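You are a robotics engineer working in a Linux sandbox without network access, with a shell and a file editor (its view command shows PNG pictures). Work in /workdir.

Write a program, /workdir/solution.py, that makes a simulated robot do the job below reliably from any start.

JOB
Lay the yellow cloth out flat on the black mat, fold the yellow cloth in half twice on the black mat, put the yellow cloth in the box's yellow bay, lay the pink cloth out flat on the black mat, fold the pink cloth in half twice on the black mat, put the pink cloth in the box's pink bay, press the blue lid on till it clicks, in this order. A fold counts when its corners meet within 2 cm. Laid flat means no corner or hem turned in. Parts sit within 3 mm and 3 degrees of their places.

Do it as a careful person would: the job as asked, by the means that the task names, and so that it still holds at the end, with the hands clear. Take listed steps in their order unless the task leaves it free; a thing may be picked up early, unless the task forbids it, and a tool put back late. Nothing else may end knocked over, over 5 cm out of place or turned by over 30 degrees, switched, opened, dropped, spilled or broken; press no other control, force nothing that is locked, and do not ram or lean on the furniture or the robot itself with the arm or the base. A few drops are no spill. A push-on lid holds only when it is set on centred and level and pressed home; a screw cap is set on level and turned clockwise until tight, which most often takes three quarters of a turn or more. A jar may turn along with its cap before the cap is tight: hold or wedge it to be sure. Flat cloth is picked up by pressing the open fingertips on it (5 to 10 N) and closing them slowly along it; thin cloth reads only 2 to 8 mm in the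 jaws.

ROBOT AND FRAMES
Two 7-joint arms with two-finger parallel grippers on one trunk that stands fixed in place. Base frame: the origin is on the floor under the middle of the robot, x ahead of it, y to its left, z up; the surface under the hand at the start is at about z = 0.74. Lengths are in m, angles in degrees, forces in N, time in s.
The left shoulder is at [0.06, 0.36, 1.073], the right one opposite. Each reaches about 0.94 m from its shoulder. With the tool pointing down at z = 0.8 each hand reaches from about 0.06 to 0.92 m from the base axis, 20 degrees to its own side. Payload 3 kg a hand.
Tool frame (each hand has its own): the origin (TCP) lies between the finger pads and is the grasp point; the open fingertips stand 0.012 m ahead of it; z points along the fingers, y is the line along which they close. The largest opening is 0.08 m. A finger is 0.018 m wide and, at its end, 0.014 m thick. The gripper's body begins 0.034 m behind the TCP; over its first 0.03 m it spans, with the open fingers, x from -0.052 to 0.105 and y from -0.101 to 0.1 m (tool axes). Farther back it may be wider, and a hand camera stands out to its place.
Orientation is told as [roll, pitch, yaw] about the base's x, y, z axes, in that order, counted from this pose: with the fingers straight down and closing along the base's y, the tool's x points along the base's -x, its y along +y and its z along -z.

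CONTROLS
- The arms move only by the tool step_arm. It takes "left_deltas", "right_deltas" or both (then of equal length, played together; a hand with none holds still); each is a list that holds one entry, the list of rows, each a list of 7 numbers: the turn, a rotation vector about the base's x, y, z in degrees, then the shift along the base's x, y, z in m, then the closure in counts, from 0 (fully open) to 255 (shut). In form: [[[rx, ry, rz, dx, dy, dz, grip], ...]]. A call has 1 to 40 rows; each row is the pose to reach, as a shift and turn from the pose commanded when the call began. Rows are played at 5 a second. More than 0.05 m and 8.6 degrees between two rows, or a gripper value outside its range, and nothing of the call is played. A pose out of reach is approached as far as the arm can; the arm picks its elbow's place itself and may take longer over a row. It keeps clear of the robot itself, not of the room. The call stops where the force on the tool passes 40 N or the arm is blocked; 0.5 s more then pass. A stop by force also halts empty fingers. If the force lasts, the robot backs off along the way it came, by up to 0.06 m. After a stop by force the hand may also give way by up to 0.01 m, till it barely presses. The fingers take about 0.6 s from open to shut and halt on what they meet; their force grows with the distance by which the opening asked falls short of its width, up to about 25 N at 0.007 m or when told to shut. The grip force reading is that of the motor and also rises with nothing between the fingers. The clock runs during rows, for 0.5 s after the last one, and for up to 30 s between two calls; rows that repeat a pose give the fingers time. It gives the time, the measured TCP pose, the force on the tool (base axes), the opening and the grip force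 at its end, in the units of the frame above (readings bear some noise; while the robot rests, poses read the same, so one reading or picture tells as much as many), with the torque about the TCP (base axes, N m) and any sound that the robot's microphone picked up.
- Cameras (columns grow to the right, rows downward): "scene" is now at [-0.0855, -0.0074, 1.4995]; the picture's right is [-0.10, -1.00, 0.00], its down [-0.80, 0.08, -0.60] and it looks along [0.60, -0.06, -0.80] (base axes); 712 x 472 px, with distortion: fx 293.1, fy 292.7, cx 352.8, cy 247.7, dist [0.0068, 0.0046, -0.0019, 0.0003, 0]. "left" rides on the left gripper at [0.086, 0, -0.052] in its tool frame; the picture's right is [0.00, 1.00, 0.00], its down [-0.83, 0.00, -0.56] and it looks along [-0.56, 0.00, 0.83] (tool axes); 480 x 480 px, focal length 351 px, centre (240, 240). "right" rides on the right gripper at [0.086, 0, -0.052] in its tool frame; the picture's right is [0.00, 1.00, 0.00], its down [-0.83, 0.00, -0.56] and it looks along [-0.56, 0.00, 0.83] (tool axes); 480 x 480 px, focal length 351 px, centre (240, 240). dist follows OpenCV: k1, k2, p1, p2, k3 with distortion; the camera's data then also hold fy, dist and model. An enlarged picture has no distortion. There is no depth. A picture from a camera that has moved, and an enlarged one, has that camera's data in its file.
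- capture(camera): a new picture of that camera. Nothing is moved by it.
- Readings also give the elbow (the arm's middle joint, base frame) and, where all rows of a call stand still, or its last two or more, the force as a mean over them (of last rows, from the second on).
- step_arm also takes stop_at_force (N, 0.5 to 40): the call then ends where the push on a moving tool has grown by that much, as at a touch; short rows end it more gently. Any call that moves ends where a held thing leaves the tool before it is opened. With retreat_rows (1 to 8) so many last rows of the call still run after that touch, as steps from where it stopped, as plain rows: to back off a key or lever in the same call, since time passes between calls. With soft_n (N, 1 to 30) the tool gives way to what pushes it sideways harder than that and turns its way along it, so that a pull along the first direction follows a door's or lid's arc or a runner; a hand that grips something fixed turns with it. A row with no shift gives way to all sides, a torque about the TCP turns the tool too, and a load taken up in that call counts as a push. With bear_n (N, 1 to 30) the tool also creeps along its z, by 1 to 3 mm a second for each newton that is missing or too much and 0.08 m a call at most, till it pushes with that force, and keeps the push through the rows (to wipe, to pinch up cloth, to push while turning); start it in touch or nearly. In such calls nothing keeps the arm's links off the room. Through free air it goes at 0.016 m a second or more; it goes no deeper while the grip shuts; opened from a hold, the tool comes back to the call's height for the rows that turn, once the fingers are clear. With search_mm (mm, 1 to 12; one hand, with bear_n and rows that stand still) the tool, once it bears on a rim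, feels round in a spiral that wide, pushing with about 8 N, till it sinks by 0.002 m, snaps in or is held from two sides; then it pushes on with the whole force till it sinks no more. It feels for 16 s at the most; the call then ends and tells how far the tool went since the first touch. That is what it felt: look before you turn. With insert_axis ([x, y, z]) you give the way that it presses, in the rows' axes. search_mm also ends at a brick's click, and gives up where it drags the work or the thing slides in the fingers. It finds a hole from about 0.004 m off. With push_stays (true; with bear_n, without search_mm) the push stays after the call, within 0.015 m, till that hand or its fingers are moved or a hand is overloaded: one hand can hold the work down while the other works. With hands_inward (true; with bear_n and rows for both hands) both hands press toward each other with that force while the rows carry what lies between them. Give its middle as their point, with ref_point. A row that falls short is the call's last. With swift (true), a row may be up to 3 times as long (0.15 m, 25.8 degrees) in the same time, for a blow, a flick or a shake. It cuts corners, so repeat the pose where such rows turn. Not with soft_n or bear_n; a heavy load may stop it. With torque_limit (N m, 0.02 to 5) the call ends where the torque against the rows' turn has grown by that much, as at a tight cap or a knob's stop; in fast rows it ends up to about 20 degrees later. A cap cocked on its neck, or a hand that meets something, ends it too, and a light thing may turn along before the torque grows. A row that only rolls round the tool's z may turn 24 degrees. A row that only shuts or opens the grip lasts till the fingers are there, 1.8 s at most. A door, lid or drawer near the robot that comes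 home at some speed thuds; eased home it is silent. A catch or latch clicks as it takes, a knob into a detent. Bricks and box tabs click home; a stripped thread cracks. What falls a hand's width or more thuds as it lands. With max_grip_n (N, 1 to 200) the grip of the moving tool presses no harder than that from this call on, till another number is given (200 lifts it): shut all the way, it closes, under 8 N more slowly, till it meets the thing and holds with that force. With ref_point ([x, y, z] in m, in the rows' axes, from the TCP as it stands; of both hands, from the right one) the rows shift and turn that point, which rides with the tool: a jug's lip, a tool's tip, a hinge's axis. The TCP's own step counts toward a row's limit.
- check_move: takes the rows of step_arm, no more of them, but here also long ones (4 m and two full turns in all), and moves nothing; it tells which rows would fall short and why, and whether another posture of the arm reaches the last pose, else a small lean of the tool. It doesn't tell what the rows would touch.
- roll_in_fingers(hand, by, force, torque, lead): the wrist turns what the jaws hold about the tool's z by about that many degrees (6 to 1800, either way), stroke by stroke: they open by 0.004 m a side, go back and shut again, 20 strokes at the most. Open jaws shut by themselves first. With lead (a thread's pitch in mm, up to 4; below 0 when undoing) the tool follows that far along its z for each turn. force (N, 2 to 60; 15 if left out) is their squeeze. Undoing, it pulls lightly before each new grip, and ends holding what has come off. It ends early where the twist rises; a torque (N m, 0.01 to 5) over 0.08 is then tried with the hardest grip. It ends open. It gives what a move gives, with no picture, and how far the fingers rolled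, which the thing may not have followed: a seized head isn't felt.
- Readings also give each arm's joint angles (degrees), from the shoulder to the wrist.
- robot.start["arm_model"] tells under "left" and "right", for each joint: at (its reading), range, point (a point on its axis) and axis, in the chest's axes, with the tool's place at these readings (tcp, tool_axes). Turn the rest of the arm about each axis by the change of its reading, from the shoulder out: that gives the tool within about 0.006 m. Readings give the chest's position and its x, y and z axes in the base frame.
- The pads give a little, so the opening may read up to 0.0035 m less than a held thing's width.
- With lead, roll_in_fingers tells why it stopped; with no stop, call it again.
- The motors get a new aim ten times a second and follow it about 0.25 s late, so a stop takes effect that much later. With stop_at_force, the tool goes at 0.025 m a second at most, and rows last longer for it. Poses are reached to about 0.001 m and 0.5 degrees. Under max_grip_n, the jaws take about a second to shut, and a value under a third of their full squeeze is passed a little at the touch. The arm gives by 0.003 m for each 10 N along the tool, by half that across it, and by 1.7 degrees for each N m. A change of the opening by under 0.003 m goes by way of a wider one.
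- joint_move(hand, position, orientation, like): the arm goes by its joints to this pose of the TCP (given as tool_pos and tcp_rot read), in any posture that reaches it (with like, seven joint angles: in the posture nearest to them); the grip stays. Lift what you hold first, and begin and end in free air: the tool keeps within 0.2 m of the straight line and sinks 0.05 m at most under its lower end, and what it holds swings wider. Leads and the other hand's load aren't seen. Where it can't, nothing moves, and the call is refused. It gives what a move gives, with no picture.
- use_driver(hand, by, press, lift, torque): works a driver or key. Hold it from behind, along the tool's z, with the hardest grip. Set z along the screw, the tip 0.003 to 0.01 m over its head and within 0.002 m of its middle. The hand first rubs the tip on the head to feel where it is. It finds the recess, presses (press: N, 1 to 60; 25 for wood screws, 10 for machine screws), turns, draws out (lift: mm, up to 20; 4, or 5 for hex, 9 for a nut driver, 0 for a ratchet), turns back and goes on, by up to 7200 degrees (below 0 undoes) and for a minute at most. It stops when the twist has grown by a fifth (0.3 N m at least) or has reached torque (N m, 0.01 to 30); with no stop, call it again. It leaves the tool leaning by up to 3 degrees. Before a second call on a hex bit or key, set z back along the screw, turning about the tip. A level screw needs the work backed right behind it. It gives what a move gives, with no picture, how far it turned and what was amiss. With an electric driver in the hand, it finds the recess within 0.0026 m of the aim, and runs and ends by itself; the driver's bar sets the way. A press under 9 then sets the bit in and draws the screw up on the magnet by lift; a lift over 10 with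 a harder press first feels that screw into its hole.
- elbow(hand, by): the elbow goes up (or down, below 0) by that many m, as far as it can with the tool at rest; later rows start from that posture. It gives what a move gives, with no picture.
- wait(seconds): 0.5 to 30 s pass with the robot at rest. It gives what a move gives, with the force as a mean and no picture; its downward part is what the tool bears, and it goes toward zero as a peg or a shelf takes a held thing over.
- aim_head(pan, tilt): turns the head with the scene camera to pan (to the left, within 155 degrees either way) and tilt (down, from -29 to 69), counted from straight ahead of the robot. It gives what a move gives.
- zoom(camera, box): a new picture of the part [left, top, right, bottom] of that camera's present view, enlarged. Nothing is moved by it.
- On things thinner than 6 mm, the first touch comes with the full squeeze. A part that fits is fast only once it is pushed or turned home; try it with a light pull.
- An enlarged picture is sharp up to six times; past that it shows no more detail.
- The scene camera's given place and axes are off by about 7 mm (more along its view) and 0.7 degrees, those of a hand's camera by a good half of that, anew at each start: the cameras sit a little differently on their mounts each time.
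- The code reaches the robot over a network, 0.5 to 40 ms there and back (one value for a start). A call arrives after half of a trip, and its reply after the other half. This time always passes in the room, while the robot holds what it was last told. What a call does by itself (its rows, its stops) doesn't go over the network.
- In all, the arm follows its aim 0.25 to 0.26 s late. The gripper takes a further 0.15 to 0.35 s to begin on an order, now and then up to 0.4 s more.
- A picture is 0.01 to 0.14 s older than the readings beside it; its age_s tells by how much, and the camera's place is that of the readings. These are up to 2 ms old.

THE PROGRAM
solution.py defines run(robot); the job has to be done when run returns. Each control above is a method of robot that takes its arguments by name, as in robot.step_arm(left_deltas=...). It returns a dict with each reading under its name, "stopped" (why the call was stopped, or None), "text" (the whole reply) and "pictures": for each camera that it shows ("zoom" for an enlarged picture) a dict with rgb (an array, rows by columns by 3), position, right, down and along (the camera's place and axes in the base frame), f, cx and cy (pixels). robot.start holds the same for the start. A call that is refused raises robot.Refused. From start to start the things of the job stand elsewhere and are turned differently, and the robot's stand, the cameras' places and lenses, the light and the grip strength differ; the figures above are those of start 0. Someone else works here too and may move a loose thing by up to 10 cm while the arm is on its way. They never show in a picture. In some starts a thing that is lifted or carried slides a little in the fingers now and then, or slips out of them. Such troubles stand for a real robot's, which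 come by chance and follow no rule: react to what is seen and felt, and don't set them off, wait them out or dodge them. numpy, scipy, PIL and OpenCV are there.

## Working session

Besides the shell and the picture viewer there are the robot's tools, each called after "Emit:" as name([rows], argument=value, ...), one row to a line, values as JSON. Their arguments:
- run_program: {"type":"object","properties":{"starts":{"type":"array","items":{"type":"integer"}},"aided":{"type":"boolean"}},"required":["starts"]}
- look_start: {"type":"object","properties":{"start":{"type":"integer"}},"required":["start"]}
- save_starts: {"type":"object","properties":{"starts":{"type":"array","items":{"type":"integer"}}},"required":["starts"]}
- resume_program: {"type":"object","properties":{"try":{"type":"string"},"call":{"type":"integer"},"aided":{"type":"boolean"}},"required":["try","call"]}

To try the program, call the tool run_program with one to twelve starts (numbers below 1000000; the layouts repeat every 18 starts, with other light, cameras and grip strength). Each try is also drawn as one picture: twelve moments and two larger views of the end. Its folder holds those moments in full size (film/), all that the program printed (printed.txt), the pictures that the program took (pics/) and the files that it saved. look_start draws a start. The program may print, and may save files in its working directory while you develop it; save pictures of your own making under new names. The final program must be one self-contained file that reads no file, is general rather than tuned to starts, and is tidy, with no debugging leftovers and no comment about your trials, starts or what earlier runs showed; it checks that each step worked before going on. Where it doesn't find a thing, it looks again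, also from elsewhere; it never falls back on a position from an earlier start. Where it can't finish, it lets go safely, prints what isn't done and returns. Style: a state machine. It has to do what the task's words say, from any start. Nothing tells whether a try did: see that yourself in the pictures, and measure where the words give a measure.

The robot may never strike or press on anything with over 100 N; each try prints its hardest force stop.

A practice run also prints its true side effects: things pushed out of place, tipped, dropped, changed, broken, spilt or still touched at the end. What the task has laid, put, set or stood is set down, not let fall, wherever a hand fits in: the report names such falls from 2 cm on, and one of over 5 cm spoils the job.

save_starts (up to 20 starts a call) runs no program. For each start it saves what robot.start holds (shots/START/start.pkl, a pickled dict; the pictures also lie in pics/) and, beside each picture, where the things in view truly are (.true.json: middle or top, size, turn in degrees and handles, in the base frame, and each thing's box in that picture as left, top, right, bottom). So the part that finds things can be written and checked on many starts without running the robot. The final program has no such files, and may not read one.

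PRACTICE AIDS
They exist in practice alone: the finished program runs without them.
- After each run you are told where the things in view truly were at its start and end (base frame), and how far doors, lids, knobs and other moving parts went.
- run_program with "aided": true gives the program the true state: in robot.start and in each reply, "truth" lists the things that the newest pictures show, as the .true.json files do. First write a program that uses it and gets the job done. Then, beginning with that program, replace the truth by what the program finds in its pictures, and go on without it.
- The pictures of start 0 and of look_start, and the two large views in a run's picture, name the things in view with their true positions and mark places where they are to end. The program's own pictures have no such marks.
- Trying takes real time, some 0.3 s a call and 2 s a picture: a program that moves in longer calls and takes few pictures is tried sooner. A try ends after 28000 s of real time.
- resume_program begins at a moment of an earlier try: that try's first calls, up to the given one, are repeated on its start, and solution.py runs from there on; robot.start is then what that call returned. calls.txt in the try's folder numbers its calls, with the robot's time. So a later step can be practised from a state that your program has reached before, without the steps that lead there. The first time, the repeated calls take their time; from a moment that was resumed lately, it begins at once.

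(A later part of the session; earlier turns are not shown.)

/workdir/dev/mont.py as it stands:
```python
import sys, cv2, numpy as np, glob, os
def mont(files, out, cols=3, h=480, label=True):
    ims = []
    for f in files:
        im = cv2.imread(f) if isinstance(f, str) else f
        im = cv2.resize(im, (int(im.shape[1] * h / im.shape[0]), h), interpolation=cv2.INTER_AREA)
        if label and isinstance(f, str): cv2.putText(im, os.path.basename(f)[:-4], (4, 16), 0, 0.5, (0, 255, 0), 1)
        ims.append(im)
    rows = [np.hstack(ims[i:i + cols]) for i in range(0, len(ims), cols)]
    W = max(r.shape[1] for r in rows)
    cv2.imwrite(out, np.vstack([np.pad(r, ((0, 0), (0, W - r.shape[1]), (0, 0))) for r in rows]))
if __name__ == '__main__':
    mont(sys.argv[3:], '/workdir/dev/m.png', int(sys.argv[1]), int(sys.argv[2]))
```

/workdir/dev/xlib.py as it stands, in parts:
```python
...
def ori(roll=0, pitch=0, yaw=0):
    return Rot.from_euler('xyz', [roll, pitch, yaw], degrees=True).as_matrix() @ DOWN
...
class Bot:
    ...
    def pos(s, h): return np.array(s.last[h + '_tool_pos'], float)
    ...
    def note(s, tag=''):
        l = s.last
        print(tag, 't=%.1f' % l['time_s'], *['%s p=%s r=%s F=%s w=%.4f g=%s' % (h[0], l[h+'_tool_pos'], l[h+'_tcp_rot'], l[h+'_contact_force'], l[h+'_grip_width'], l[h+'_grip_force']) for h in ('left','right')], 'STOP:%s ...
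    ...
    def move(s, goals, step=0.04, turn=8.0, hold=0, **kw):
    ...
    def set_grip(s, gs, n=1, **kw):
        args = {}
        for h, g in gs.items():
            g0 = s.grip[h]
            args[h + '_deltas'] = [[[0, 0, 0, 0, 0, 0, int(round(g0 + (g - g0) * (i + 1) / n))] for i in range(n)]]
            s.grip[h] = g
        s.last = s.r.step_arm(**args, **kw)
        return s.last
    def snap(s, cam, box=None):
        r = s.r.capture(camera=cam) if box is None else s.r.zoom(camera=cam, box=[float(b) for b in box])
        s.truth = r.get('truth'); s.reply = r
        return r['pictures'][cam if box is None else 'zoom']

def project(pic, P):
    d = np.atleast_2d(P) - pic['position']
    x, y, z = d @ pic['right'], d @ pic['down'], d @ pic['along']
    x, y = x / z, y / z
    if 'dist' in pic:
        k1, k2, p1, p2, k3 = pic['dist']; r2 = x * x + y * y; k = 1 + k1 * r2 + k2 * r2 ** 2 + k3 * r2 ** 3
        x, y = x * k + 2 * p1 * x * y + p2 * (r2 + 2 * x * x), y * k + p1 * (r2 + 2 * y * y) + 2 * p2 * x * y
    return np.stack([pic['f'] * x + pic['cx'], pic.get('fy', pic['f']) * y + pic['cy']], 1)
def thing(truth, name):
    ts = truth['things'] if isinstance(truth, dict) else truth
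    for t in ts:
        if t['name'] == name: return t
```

View /workdir/dev/m.png

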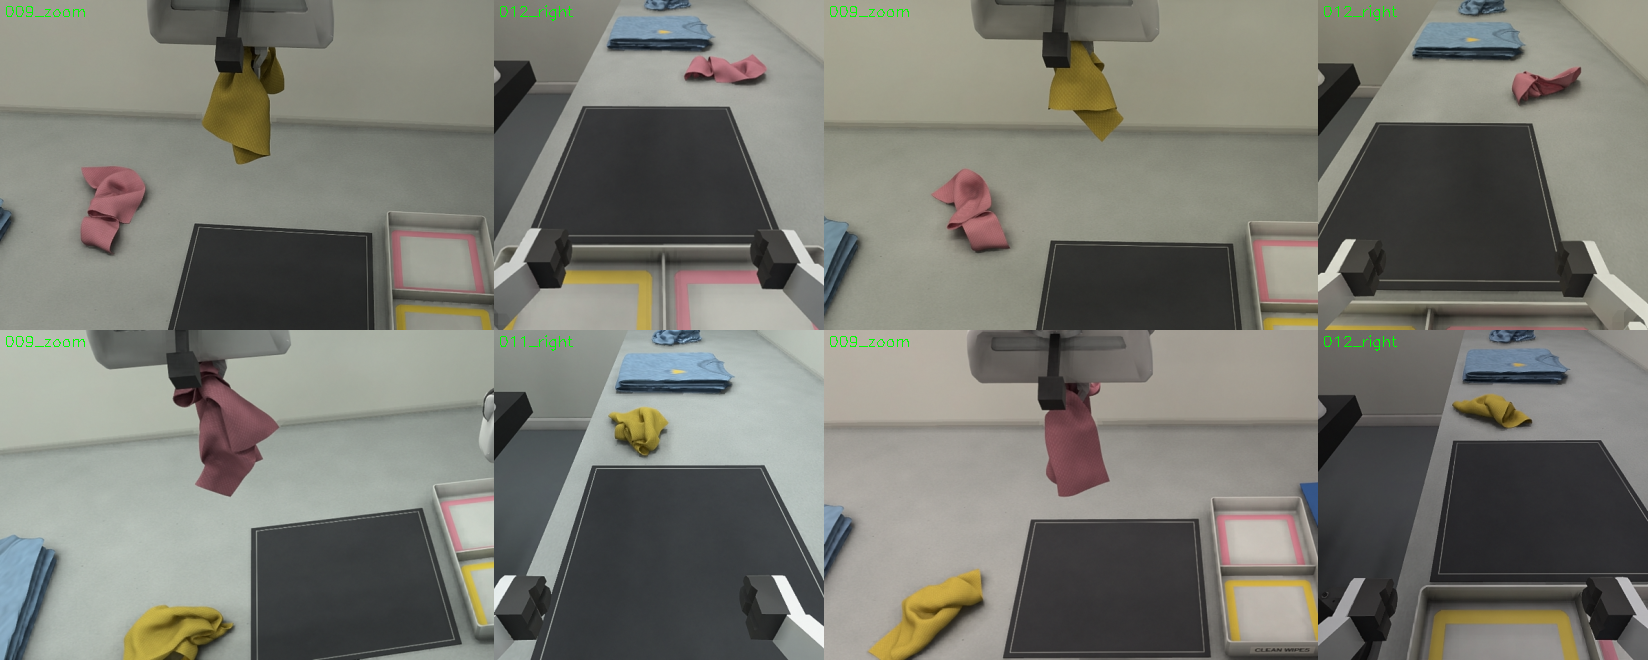

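```bash
which gcc g++ cc clang; python3 -c "import numba" ; python3 -m pip list 2>/dev/null | head -40; cd /workdir/dev && cat >> xlib.py <<'EOF'

CAM_P = np.array([0.086, 0, -0.052])
def look_pose(P, height, yaw=0, tilt=34):
    R = Rot.from_euler('z', yaw, degrees=True).as_matrix() @ ori(pitch=tilt)
    along = R @ np.array([-0.5639, 0, 0.8259])
    cam = np.array(P) - along * height / abs(along[2])
    return cam - R @ CAM_P, R
def topview(pic, c, half=0.25, res=0.001, z=0.743):
    n = int(round(2 * half / res)); g = half - (np.arange(n) + 0.5) * res
    X, Y = np.meshgrid(c[0] + g, c[1] + g, indexing='ij')
    uv = project(pic, np.stack([X.ravel(), Y.ravel(), np.full(n * n, z)], 1)).astype(np.float32).reshape(n, n, 2)
    im = cv2.remap(pic['rgb'], uv[..., 0] - 0.5, uv[..., 1] - 0.5, cv2.INTER_LINEAR)
    return im, (lambda px: np.stack([c[0] + half - (np.asarray(px)[..., 1] + 0.5) * res, c[1] + half - (np.asarray(px)[..., 0] + 0.5) * res], -1))
def cmask(rgb, colour):
    hsv = cv2.cvtColor(cv2.GaussianBlur(rgb, (3, 3), 0), cv2.COLOR_RGB2HSV).astype(int)
    H, S, V = hsv[..., 0] * 2, hsv[..., 1], hsv[..., 2]
    m = ((H > 35) & (H < 70) & (S > 115) & (V > 35)) if colour == 'yellow' else (((H > 315) | (H < 12)) & (S > 65) & (V > 45))
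    return cv2.morphologyEx(m.astype(np.uint8), cv2.MORPH_OPEN, np.ones((3, 3), np.uint8))
def biggest(m):
    n, lab, st, _ = cv2.connectedComponentsWithStats(m)
    return (lab == 1 + np.argmax(st[1:, 4])).astype(np.uint8) if n > 1 else m
def save(name, im): cv2.imwrite(name + '.png', im[..., ::-1])
def zoom_at(b, P, half):
    sc = b.sc
    u = project(sc, P)[0]; d = (np.array(P) - sc['position']) @ sc['along']; r = half * sc['f'] / d
    return b.snap('scene', [max(0, u[0]-r*1.5), max(0, u[1]-r), u[0]+r*1.5, u[1]+r])
def fast(b, goals, **kw):
    return b.move(goals, step=0.1, turn=18, swift=True, hold=1, **kw)
def counts(w): return int(round(255 * (1 - w / 0.08)))
def wrap(a, lo, period=180): return (a - lo) % period + lo
EOF
cat > e3.py <<'EOF'
def pinch(b, h, xy, yaw, w, z0=0.80):
    b.grip[h] = counts(w)
    fast(b, {h: ([xy[0], xy[1], z0], ori(yaw=yaw))})
    b.move({h: ([xy[0], xy[1], 0.762], None)}, step=0.02)
    b.move({h: ([xy[0], xy[1], 0.745], None)}, step=0.005, stop_at_force=6); b.note('touch')
    b.snap(h)
    b.grip[h] = 255
    b.last = b.r.step_arm(**{h + '_deltas': [[[0, 0, 0, 0, 0, 0, 255]] * 2]}, bear_n=7); b.note('shut')
    b.snap(h)
def run(robot):
    b = Bot(robot); T0 = time.time()
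    tr = robot.start['truth']; b.sc = robot.start['pictures']['scene']
    mat = np.array(thing(tr, 'black mat')['top'])
    col = 'yellow' if mat[0] < 0.55 else 'pink'; name = col + ' cloth'
    c = np.array(thing(tr, name)['centre']); h = 'left'
    fast(b, {'right': ([0.45, -0.4, 1.05], None)})
    for it in range(3):
        b.grip[h] = 0
        fast(b, {h: look_pose([c[0], c[1], 0.743], 0.36, tilt=20 if c[0] > 0.7 else 34)}); b.note('look')
        pic = b.snap(h); im, back = topview(pic, c); m = biggest(cmask(im, col)); save(f'top{it}', im)
        if it == 2: break
        P = back(np.argwhere(m)[:, ::-1]); mid = P.mean(0)
        if it == 0:
            k = np.argmax(np.linalg.norm(P - mid, axis=1) - 0.3 * P[:, 0])
        else:
            k = np.argmin(P[:, 1])
        tip = P[k]; near = P[np.linalg.norm(P - tip, axis=1) < 0.04].mean(0); d = (tip - near) / np.linalg.norm(tip - near)
        print('tip', tip, d)
        pinch(b, h, tip - d * 0.025, wrap(np.degrees(np.arctan2(d[1], d[0])), -90), 0.04)
        b.move({h: (b.pos(h) + [0, 0, 0.15], None)})
        b.move({h: ([mat[0], mat[1] - 0.08, 1.15], ori())}, hold=3); b.note('hang %.0f' % (time.time() - T0))
        zoom_at(b, [mat[0], mat[1] - 0.08, 0.98], 0.2); print(thing(b.truth, name))
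        b.move({h: (None, ori(yaw=90))}, turn=20, hold=3)
        zoom_at(b, [mat[0], mat[1] - 0.08, 0.98], 0.2)
        b.move({h: ([mat[0], mat[1] - 0.08, 1.08], None)})
        b.move({h: ([mat[0], mat[1] + 0.25, 0.765], None)})
        b.set_grip({h: 100}); b.note('laid %.0f' % (time.time() - T0))
        fast(b, {h: (b.pos(h) + [0, 0, 0.1], None)})
        c = mat + [0, 0.07, 0]
    print(time.time() - T0)
EOF
cat xlib.py e3.py > ../solution.py
```

```text
which: no gcc in (/usr/local/sbin:/usr/local/bin:/usr/sbin:/usr/bin:/sbin:/bin)
which: no g++ in (/usr/local/sbin:/usr/local/bin:/usr/sbin:/usr/bin:/sbin:/bin)
which: no cc in (/usr/local/sbin:/usr/local/bin:/usr/sbin:/usr/bin:/sbin:/bin)
which: no clang in (/usr/local/sbin:/usr/local/bin:/usr/sbin:/usr/bin:/sbin:/bin)
Traceback (most recent call last):
  File "<string>", line 1, in <module>
    import numba
ModuleNotFoundError: No module named 'numba'
```

Emit:
run_program(starts=[1,3], aided=true)

```text
start 1: the program ran to its end; ended at 49 s after 37 calls; force stops 0; side effects: none; picture: runs/005_start1/film.png
truly, at the start (base frame, m): yellow cloth middle [0.449, 0.402, 0.761]; black mat top [0.545, 0.07, 0.742], turned -90.0 degrees; box's yellow bay top [0.467, -0.205, 0.744], turned -90.0 degrees; pink cloth middle [0.72, 0.404, 0.755]; box's pink bay top [0.642, -0.205, 0.744], turned -90.0 degrees; blue lid middle [0.555, -0.412, 0.757], turned -93.0 degrees; grey wipe box middle [0.555, -0.205, 0.76], turned -90.0 degrees; folded work t-shirt middle [0.575, 0.728, 0.769], turned -89.0 degrees; folded work t-shirt middle [0.571, 0.718, 0.749], turned -91.0 degrees
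truly, at the end (base frame, m): yellow cloth middle [0.521, 0.265, 0.752]; black mat top [0.545, 0.07, 0.742], turned -90.0 degrees; box's yellow bay top [0.467, -0.205, 0.744], turned -90.0 degrees; pink cloth middle [0.72, 0.404, 0.755]; box's pink bay top [0.642, -0.205, 0.744], turned -90.0 degrees; blue lid middle [0.555, -0.412, 0.757], turned -93.0 degrees; grey wipe box middle [0.555, -0.205, 0.76], turned -90.0 degrees; ring nut middle [0.49, -0.625, 0.744], turned -90.0 degrees; yellow knob middle [0.565, -0.615, 0.749], turned -160.0 degrees; thumb nut middle [0.425, -0.66, 0.746], turned -90.0 degrees; ring nut middle [0.49, -0.672, 0.744], turned -90.0 degrees; blue knob middle [0.565, -0.667, 0.749], turned -110.0 degrees; thumb nut middle [0.425, -0.72, 0.746], turned -90.0 degrees; ring nut middle [0.49, -0.719, 0.744], turned -90.0 degrees
.1, 0.3, 73.2] F=[0.3, -0.2, 2.0] w=0.0404 g=0.3 r p=[0.4478, -0.3995, 1.0501] r=[0.0, 0.0, 0.0] F=[-0.1, -0.8, 0.4] w=0.0801 g=0.1 STOP:stopped in row 3 (left hand): the force on the tool changed by as much as was asked; the commanded pose now lies on the row's line, as far along as the tool got
shut t=12.3 l p=[0.4197, 0.3288, 0.7567] r=[0.2, 0.4, 73.0] F=[-0.7, -2.5, 6.2] w=0.0036 g=12.5 r p=[0.4479, -0.3996, 1.05] r=[0.0, 0.0, 0.0] F=[-0.3, 0.1, 0.2] w=0.0801 g=0.1 
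hang 53 t=16.9 l p=[0.5465, -0.0105, 1.1489] r=[-0.1, 0.2, 0.2] F=[0.7, -0.1, 0.6] w=0.0031 g=10.2 r p=[0.4481, -0.3994, 1.05] r=[0.0, 0.0, 0.0] F=[-0.9, -0.6, -0.4] w=0.0801 g=0.0 
{'name': 'yellow cloth', 'centre': [0.572, -0.019, 1.059], 'corners': [[0.644, -0.008, 0.969], [0.555, 0.037, 1.101], [0.514, -0.051, 0.999], [0.575, -0.069, 0.996]], 'top_z': 1.165}
laid 87 t=25.9 l p=[0.5431, 0.3206, 0.7628] r=[0.0, -0.2, 89.7] F=[0.1, 0.4, 0.6] w=0.0486 g=0.0 r p=[0.448, -0.3994, 1.05] r=[0.0, 0.0, 0.0] F=[0.8, 0.1, -1.0] w=0.0801 g=0.1 
look t=28.8 l p=[0.5852, 0.1419, 1.0091] r=[0.5, 34.0, 0.2] F=[0.8, -0.4, 0.2] w=0.0799 g=0.0 r p=[0.448, -0.3994, 1.05] r=[0.0, 0.0, -0.1] F=[-1.1, -0.5, -0.2] w=0.0801 g=0.1 
tip [0.4865 0.1435] [-0.33854361 -0.9409507 ]
touch t=32.8 l p=[0.4954, 0.1655, 0.7565] r=[-0.3, 0.3, 70.2] F=[0.3, -0.1, 1.0] w=0.0398 g=0.1 r p=[0.448, -0.3992, 1.05] r=[0.0, 0.0, 0.0] F=[0.2, -0.4, -0.3] w=0.0801 g=0.1 STOP:stopped in row 4 (left hand): the force on the tool changed by as much as was asked; the commanded pose now lies on the row's line, as far along as the tool got
shut t=34.5 l p=[0.4951, 0.1652, 0.7565] r=[-0.4, -0.1, 70.2] F=[-2.1, -1.3, 10.1] w=0.0030 g=40.5 r p=[0.4479, -0.3993, 1.05] r=[0.0, 0.0, 0.0] F=[-0.4, -0.5, 0.5] w=0.0801 g=0.0 
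hang 129 t=38.9 l p=[0.5478, -0.0082, 1.1483] r=[-0.1, 0.5, 0.0] F=[-0.3, -0.7, 0.7] w=0.0032 g=42.0 r p=[0.4481, -0.3992, 1.05] r=[0.0, 0.0, 0.0] F=[1.1, -1.0, -0.4] w=0.0801 g=0.0 
{'name': 'yellow cloth', 'centre': [0.573, 0.004, 1.049], 'corners': [[0.634, 0.048, 0.924], [0.575, 0.08, 0.954], [0.536, -0.038, 1.01], [0.59, -0.085, 1.041]], 'top_z': 1.171}
laid 165 t=46.4 l p=[0.5452, 0.3186, 0.7655] r=[0.0, -0.2, 89.8] F=[-0.3, 0.4, 0.7] w=0.0490 g=0.1 r p=[0.4481, -0.3993, 1.05] r=[0.0, 0.0, 0.0] F=[-0.7, 0.2, -0.4] w=0.0801 g=0.1 
look t=49.2 l p=[0.5854, 0.1382, 1.0121] r=[-0.1, 33.8, 0.0] F=[0.2, 0.2, 0.9] w=0.0803 g=0.1 r p=[0.448, -0.3993, 1.0499] r=[0.0, 0.0, 0.0] F=[-0.6, 0.6, 0.1] w=0.0801 g=0.0 
170.59072589874268

start 3: the program ran to its end; ended at 51 s after 37 calls; force stops 0; side effects: none; picture: runs/005_start3/film.png
truly, at the start (base frame, m): yellow cloth middle [0.513, 0.248, 0.76]; black mat top [0.595, -0.03, 0.742], turned -90.0 degrees; box's yellow bay top [0.517, -0.305, 0.744], turned -90.0 degrees; pink cloth middle [0.773, 0.309, 0.759]; box's pink bay top [0.692, -0.305, 0.744], turned -90.0 degrees; blue lid middle [0.615, -0.546, 0.757], turned -101.0 degrees; grey wipe box middle [0.605, -0.305, 0.76], turned -90.0 degrees; folded work t-shirt middle [0.625, 0.628, 0.769], turned -89.0 degrees; folded work t-shirt middle [0.621, 0.618, 0.749], turned -91.0 degrees
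truly, at the end (base frame, m): yellow cloth middle [0.512, 0.248, 0.76]; black mat top [0.595, -0.03, 0.742], turned -90.0 degrees; box's yellow bay top [0.517, -0.305, 0.744], turned -90.0 degrees; pink cloth middle [0.582, 0.113, 0.754]; box's pink bay top [0.692, -0.305, 0.744], turned -90.0 degrees; blue lid middle [0.615, -0.546, 0.757], turned -101.0 degrees; grey wipe box middle [0.605, -0.305, 0.76], turned -90.0 degrees
.4] F=[1.4, 0.3, 2.7] w=0.0399 g=0.1 r p=[0.4528, -0.3985, 1.0452] r=[0.0, 0.0, 0.0] F=[0.5, -0.1, -0.8] w=0.0801 g=0.1 STOP:stopped in row 3 (left hand): the force on the tool changed by as much as was asked; the commanded pose now lies on the row's line, as far along as the tool got
shut t=8.3 l p=[0.7208, 0.2551, 0.7561] r=[0.0, -0.1, 47.6] F=[-2.4, 1.0, 6.4] w=0.0023 g=25.3 r p=[0.4526, -0.3986, 1.0453] r=[0.0, 0.0, 0.0] F=[0.5, 0.6, -0.3] w=0.0801 g=0.1 
hang 37 t=13.2 l p=[0.5937, -0.1133, 1.1468] r=[0.0, -0.1, 0.0] F=[0.2, 0.4, 0.2] w=0.0022 g=24.9 r p=[0.4528, -0.3985, 1.0453] r=[0.0, 0.0, 0.0] F=[0.6, 0.5, -0.8] w=0.0801 g=0.1 
{'name': 'pink cloth', 'centre': [0.617, -0.104, 1.014], 'corners': [[0.67, -0.121, 0.944], [0.655, -0.066, 0.95], [0.554, -0.117, 1.126], [0.581, -0.14, 1.112]], 'top_z': 1.161}
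laid 67 t=21.2 l p=[0.59, 0.2196, 0.7681] r=[-0.1, 0.1, 89.8] F=[0.7, 0.8, 1.1] w=0.0487 g=0.1 r p=[0.4529, -0.3984, 1.0453] r=[0.0, 0.0, 0.0] F=[0.7, -0.3, 0.9] w=0.0801 g=0.0 
look t=24.2 l p=[0.6334, 0.0416, 1.0166] r=[0.4, 33.7, 0.3] F=[-1.1, -0.3, 0.1] w=0.0798 g=0.0 r p=[0.4528, -0.3986, 1.0451] r=[0.0, 0.0, 0.0] F=[-0.4, 0.1, -0.1] w=0.0801 g=0.0 
tip [ 0.5985 -0.0285] [-0.11555477 -0.99330111]
touch t=28.2 l p=[0.6034, -0.0041, 0.7561] r=[0.2, 0.3, 83.1] F=[0.0, -0.6, 1.2] w=0.0399 g=0.2 r p=[0.4529, -0.3984, 1.0451] r=[0.0, 0.0, 0.0] F=[0.0, -0.3, -0.4] w=0.0801 g=0.2 STOP:stopped in row 4 (left hand): the force on the tool changed by as much as was asked; the commanded pose now lies on the row's line, as far along as the tool got
shut t=34.0 l p=[0.6037, -0.0042, 0.7559] r=[-0.3, 0.3, 83.6] F=[-0.8, 0.7, 6.3] w=0.0035 g=3.7 r p=[0.4528, -0.3984, 1.0451] r=[0.0, 0.0, 0.0] F=[-0.6, -0.1, 0.5] w=0.0801 g=0.1 
hang 117 t=38.6 l p=[0.5989, -0.1102, 1.1496] r=[0.2, 0.0, 0.1] F=[-1.0, -0.7, 0.4] w=0.0032 g=2.9 r p=[0.4529, -0.3984, 1.0451] r=[0.0, 0.0, 0.0] F=[-0.2, 0.6, 0.1] w=0.0801 g=0.0 
{'name': 'pink cloth', 'centre': [0.626, -0.109, 1.001], 'corners': [[0.669, -0.063, 0.838], [0.636, -0.055, 0.872], [0.544, -0.124, 0.992], [0.663, -0.153, 0.924]], 'top_z': 1.154}
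laid 149 t=46.4 l p=[0.594, 0.2205, 0.7676] r=[0.0, -0.1, 89.6] F=[-0.2, -0.3, -0.5] w=0.0488 g=0.1 r p=[0.4529, -0.3984, 1.0451] r=[0.0, 0.0, 0.0] F=[-0.2, 0.4, 0.1] w=0.0801 g=0.0 
look t=50.9 l p=[0.6407, 0.0385, 1.0133] r=[-0.2, 33.8, -0.1] F=[-0.1, -0.6, -0.6] w=0.0798 g=0.0 r p=[0.4529, -0.3984, 1.045] r=[0.0, 0.0, 0.0] F=[0.3, 0.4, -0.4] w=0.0801 g=0.0 
157.06635808944702
```

```bash
cd /workdir/runs; ls 005*; python3 /workdir/dev/mont.py 5 330 $(for i in 1 3; do ls 005_start$i/top0.png;  ls 005_start$i/pics/*zoom.png | head -2;  ls 005_start$i/top1.png; ls 005_start$i/pics/*left.png | sed -n '3,4p;6,7p'; ls 005_start$i/pics/*zoom.png | tail -1; ls 005_start$i/top2.png; done)
```

```text
005_start1:
calls.txt
film
film.png
pics
printed.txt
solution.py
top0.png
top1.png
top2.png

005_start3:
calls.txt
film
film.png
pics
printed.txt
solution.py
top0.png
top1.png
top2.png
```

View /workdir/dev/m.png

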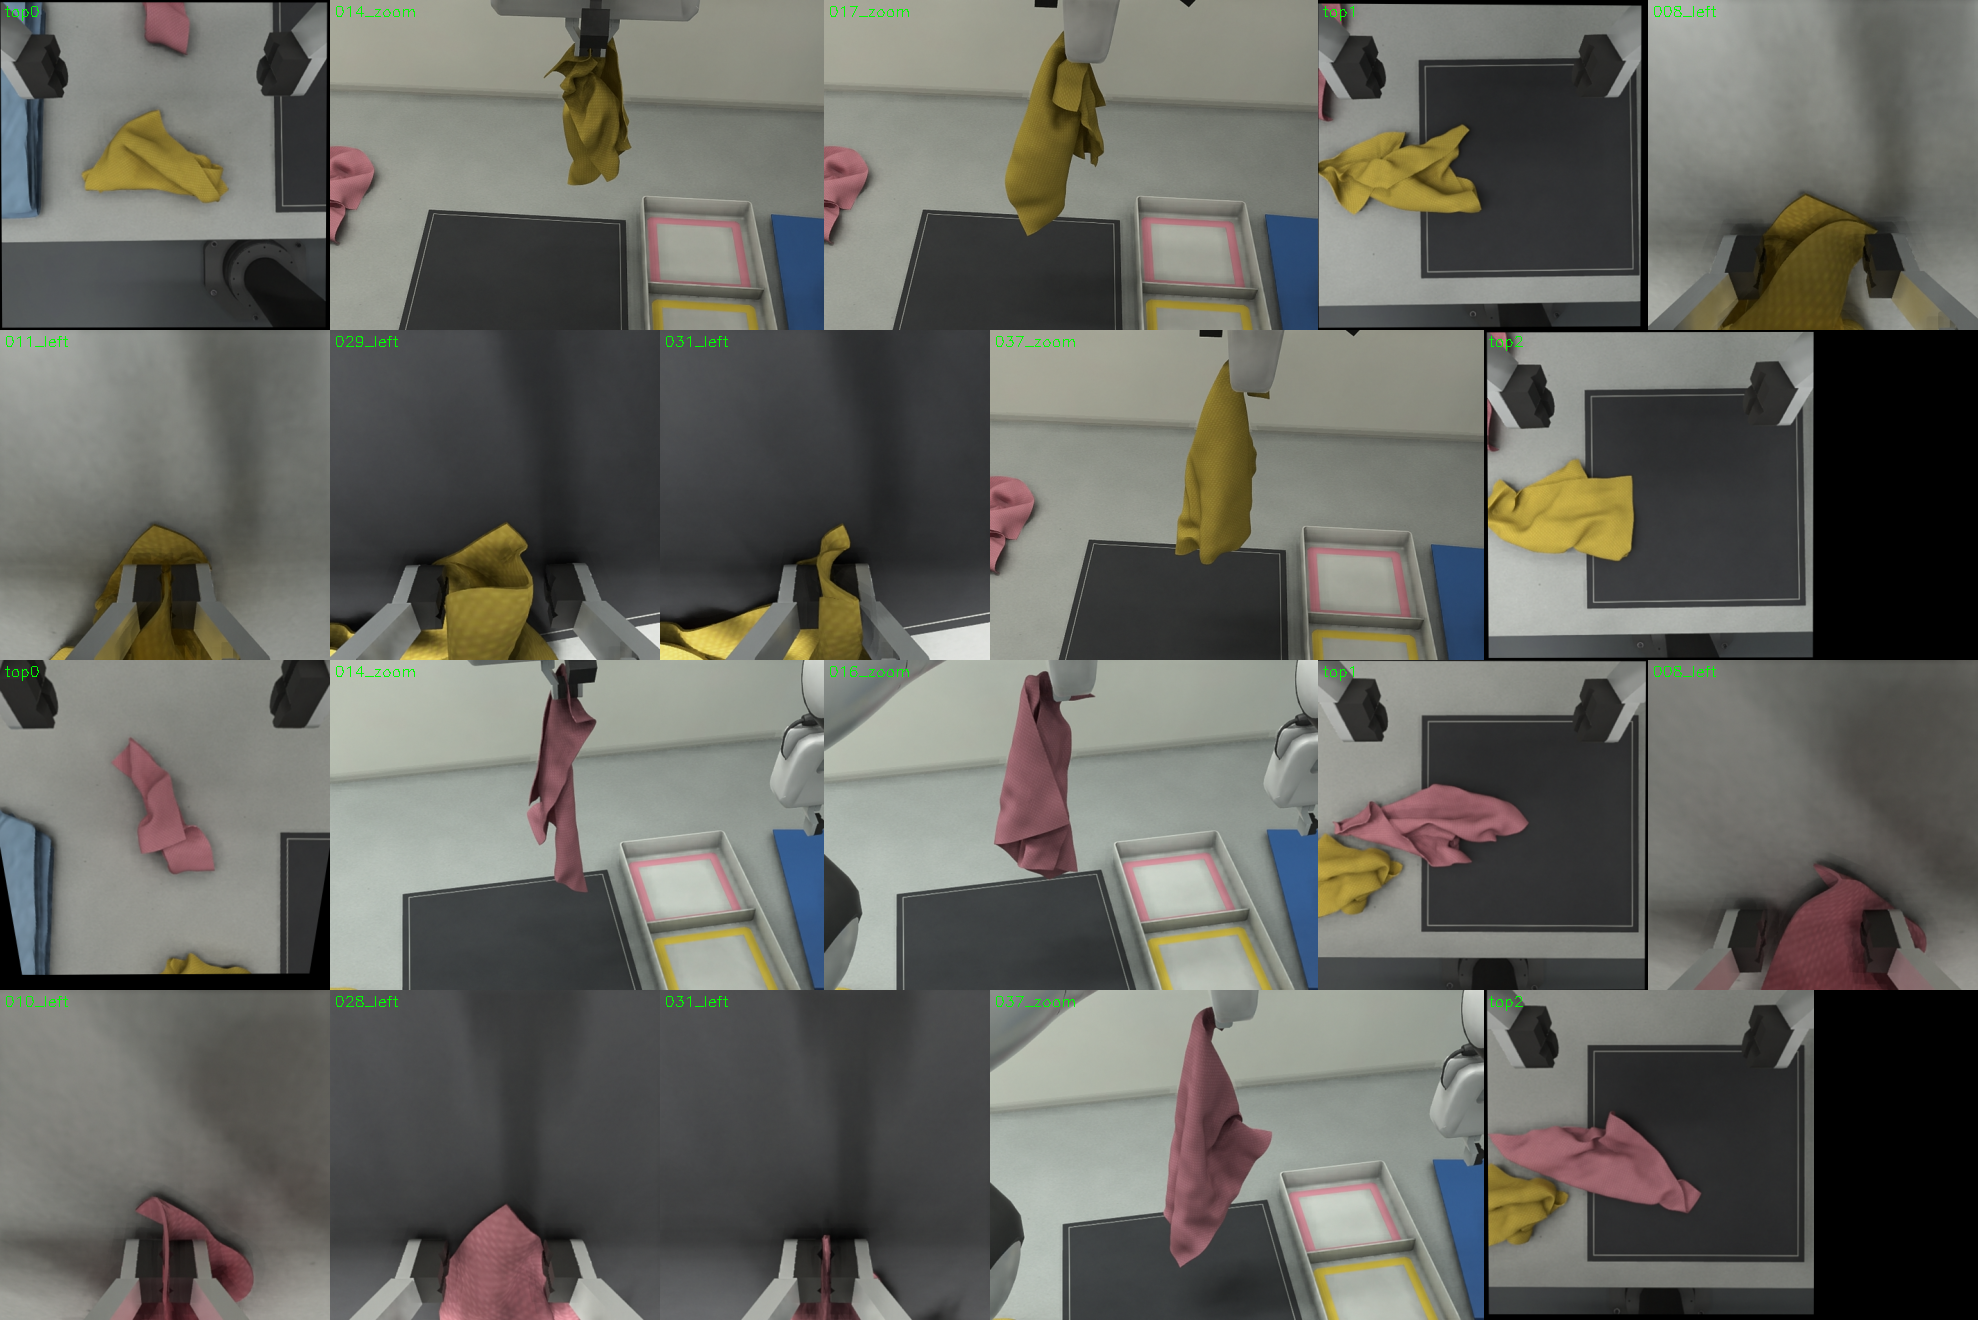

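```bash
cd /workdir/runs; ls 005_start3/pics/*.png | xargs -n1 basename | tr '\n' ' '; python3 /workdir/dev/mont.py 2 720 $(ls 005_start3/pics/*left.png | tail -1) $(ls 005_start1/pics/*left.png | tail -1) 005_start3/pics/028_left.png 005_start1/pics/029_left.png
```

```text
000_left.png 000_right.png 000_scene.png 003_left.png 008_left.png 010_left.png 014_zoom.png 016_zoom.png 023_left.png 028_left.png 031_left.png 034_zoom.png 037_zoom.png 044_left.png 
```

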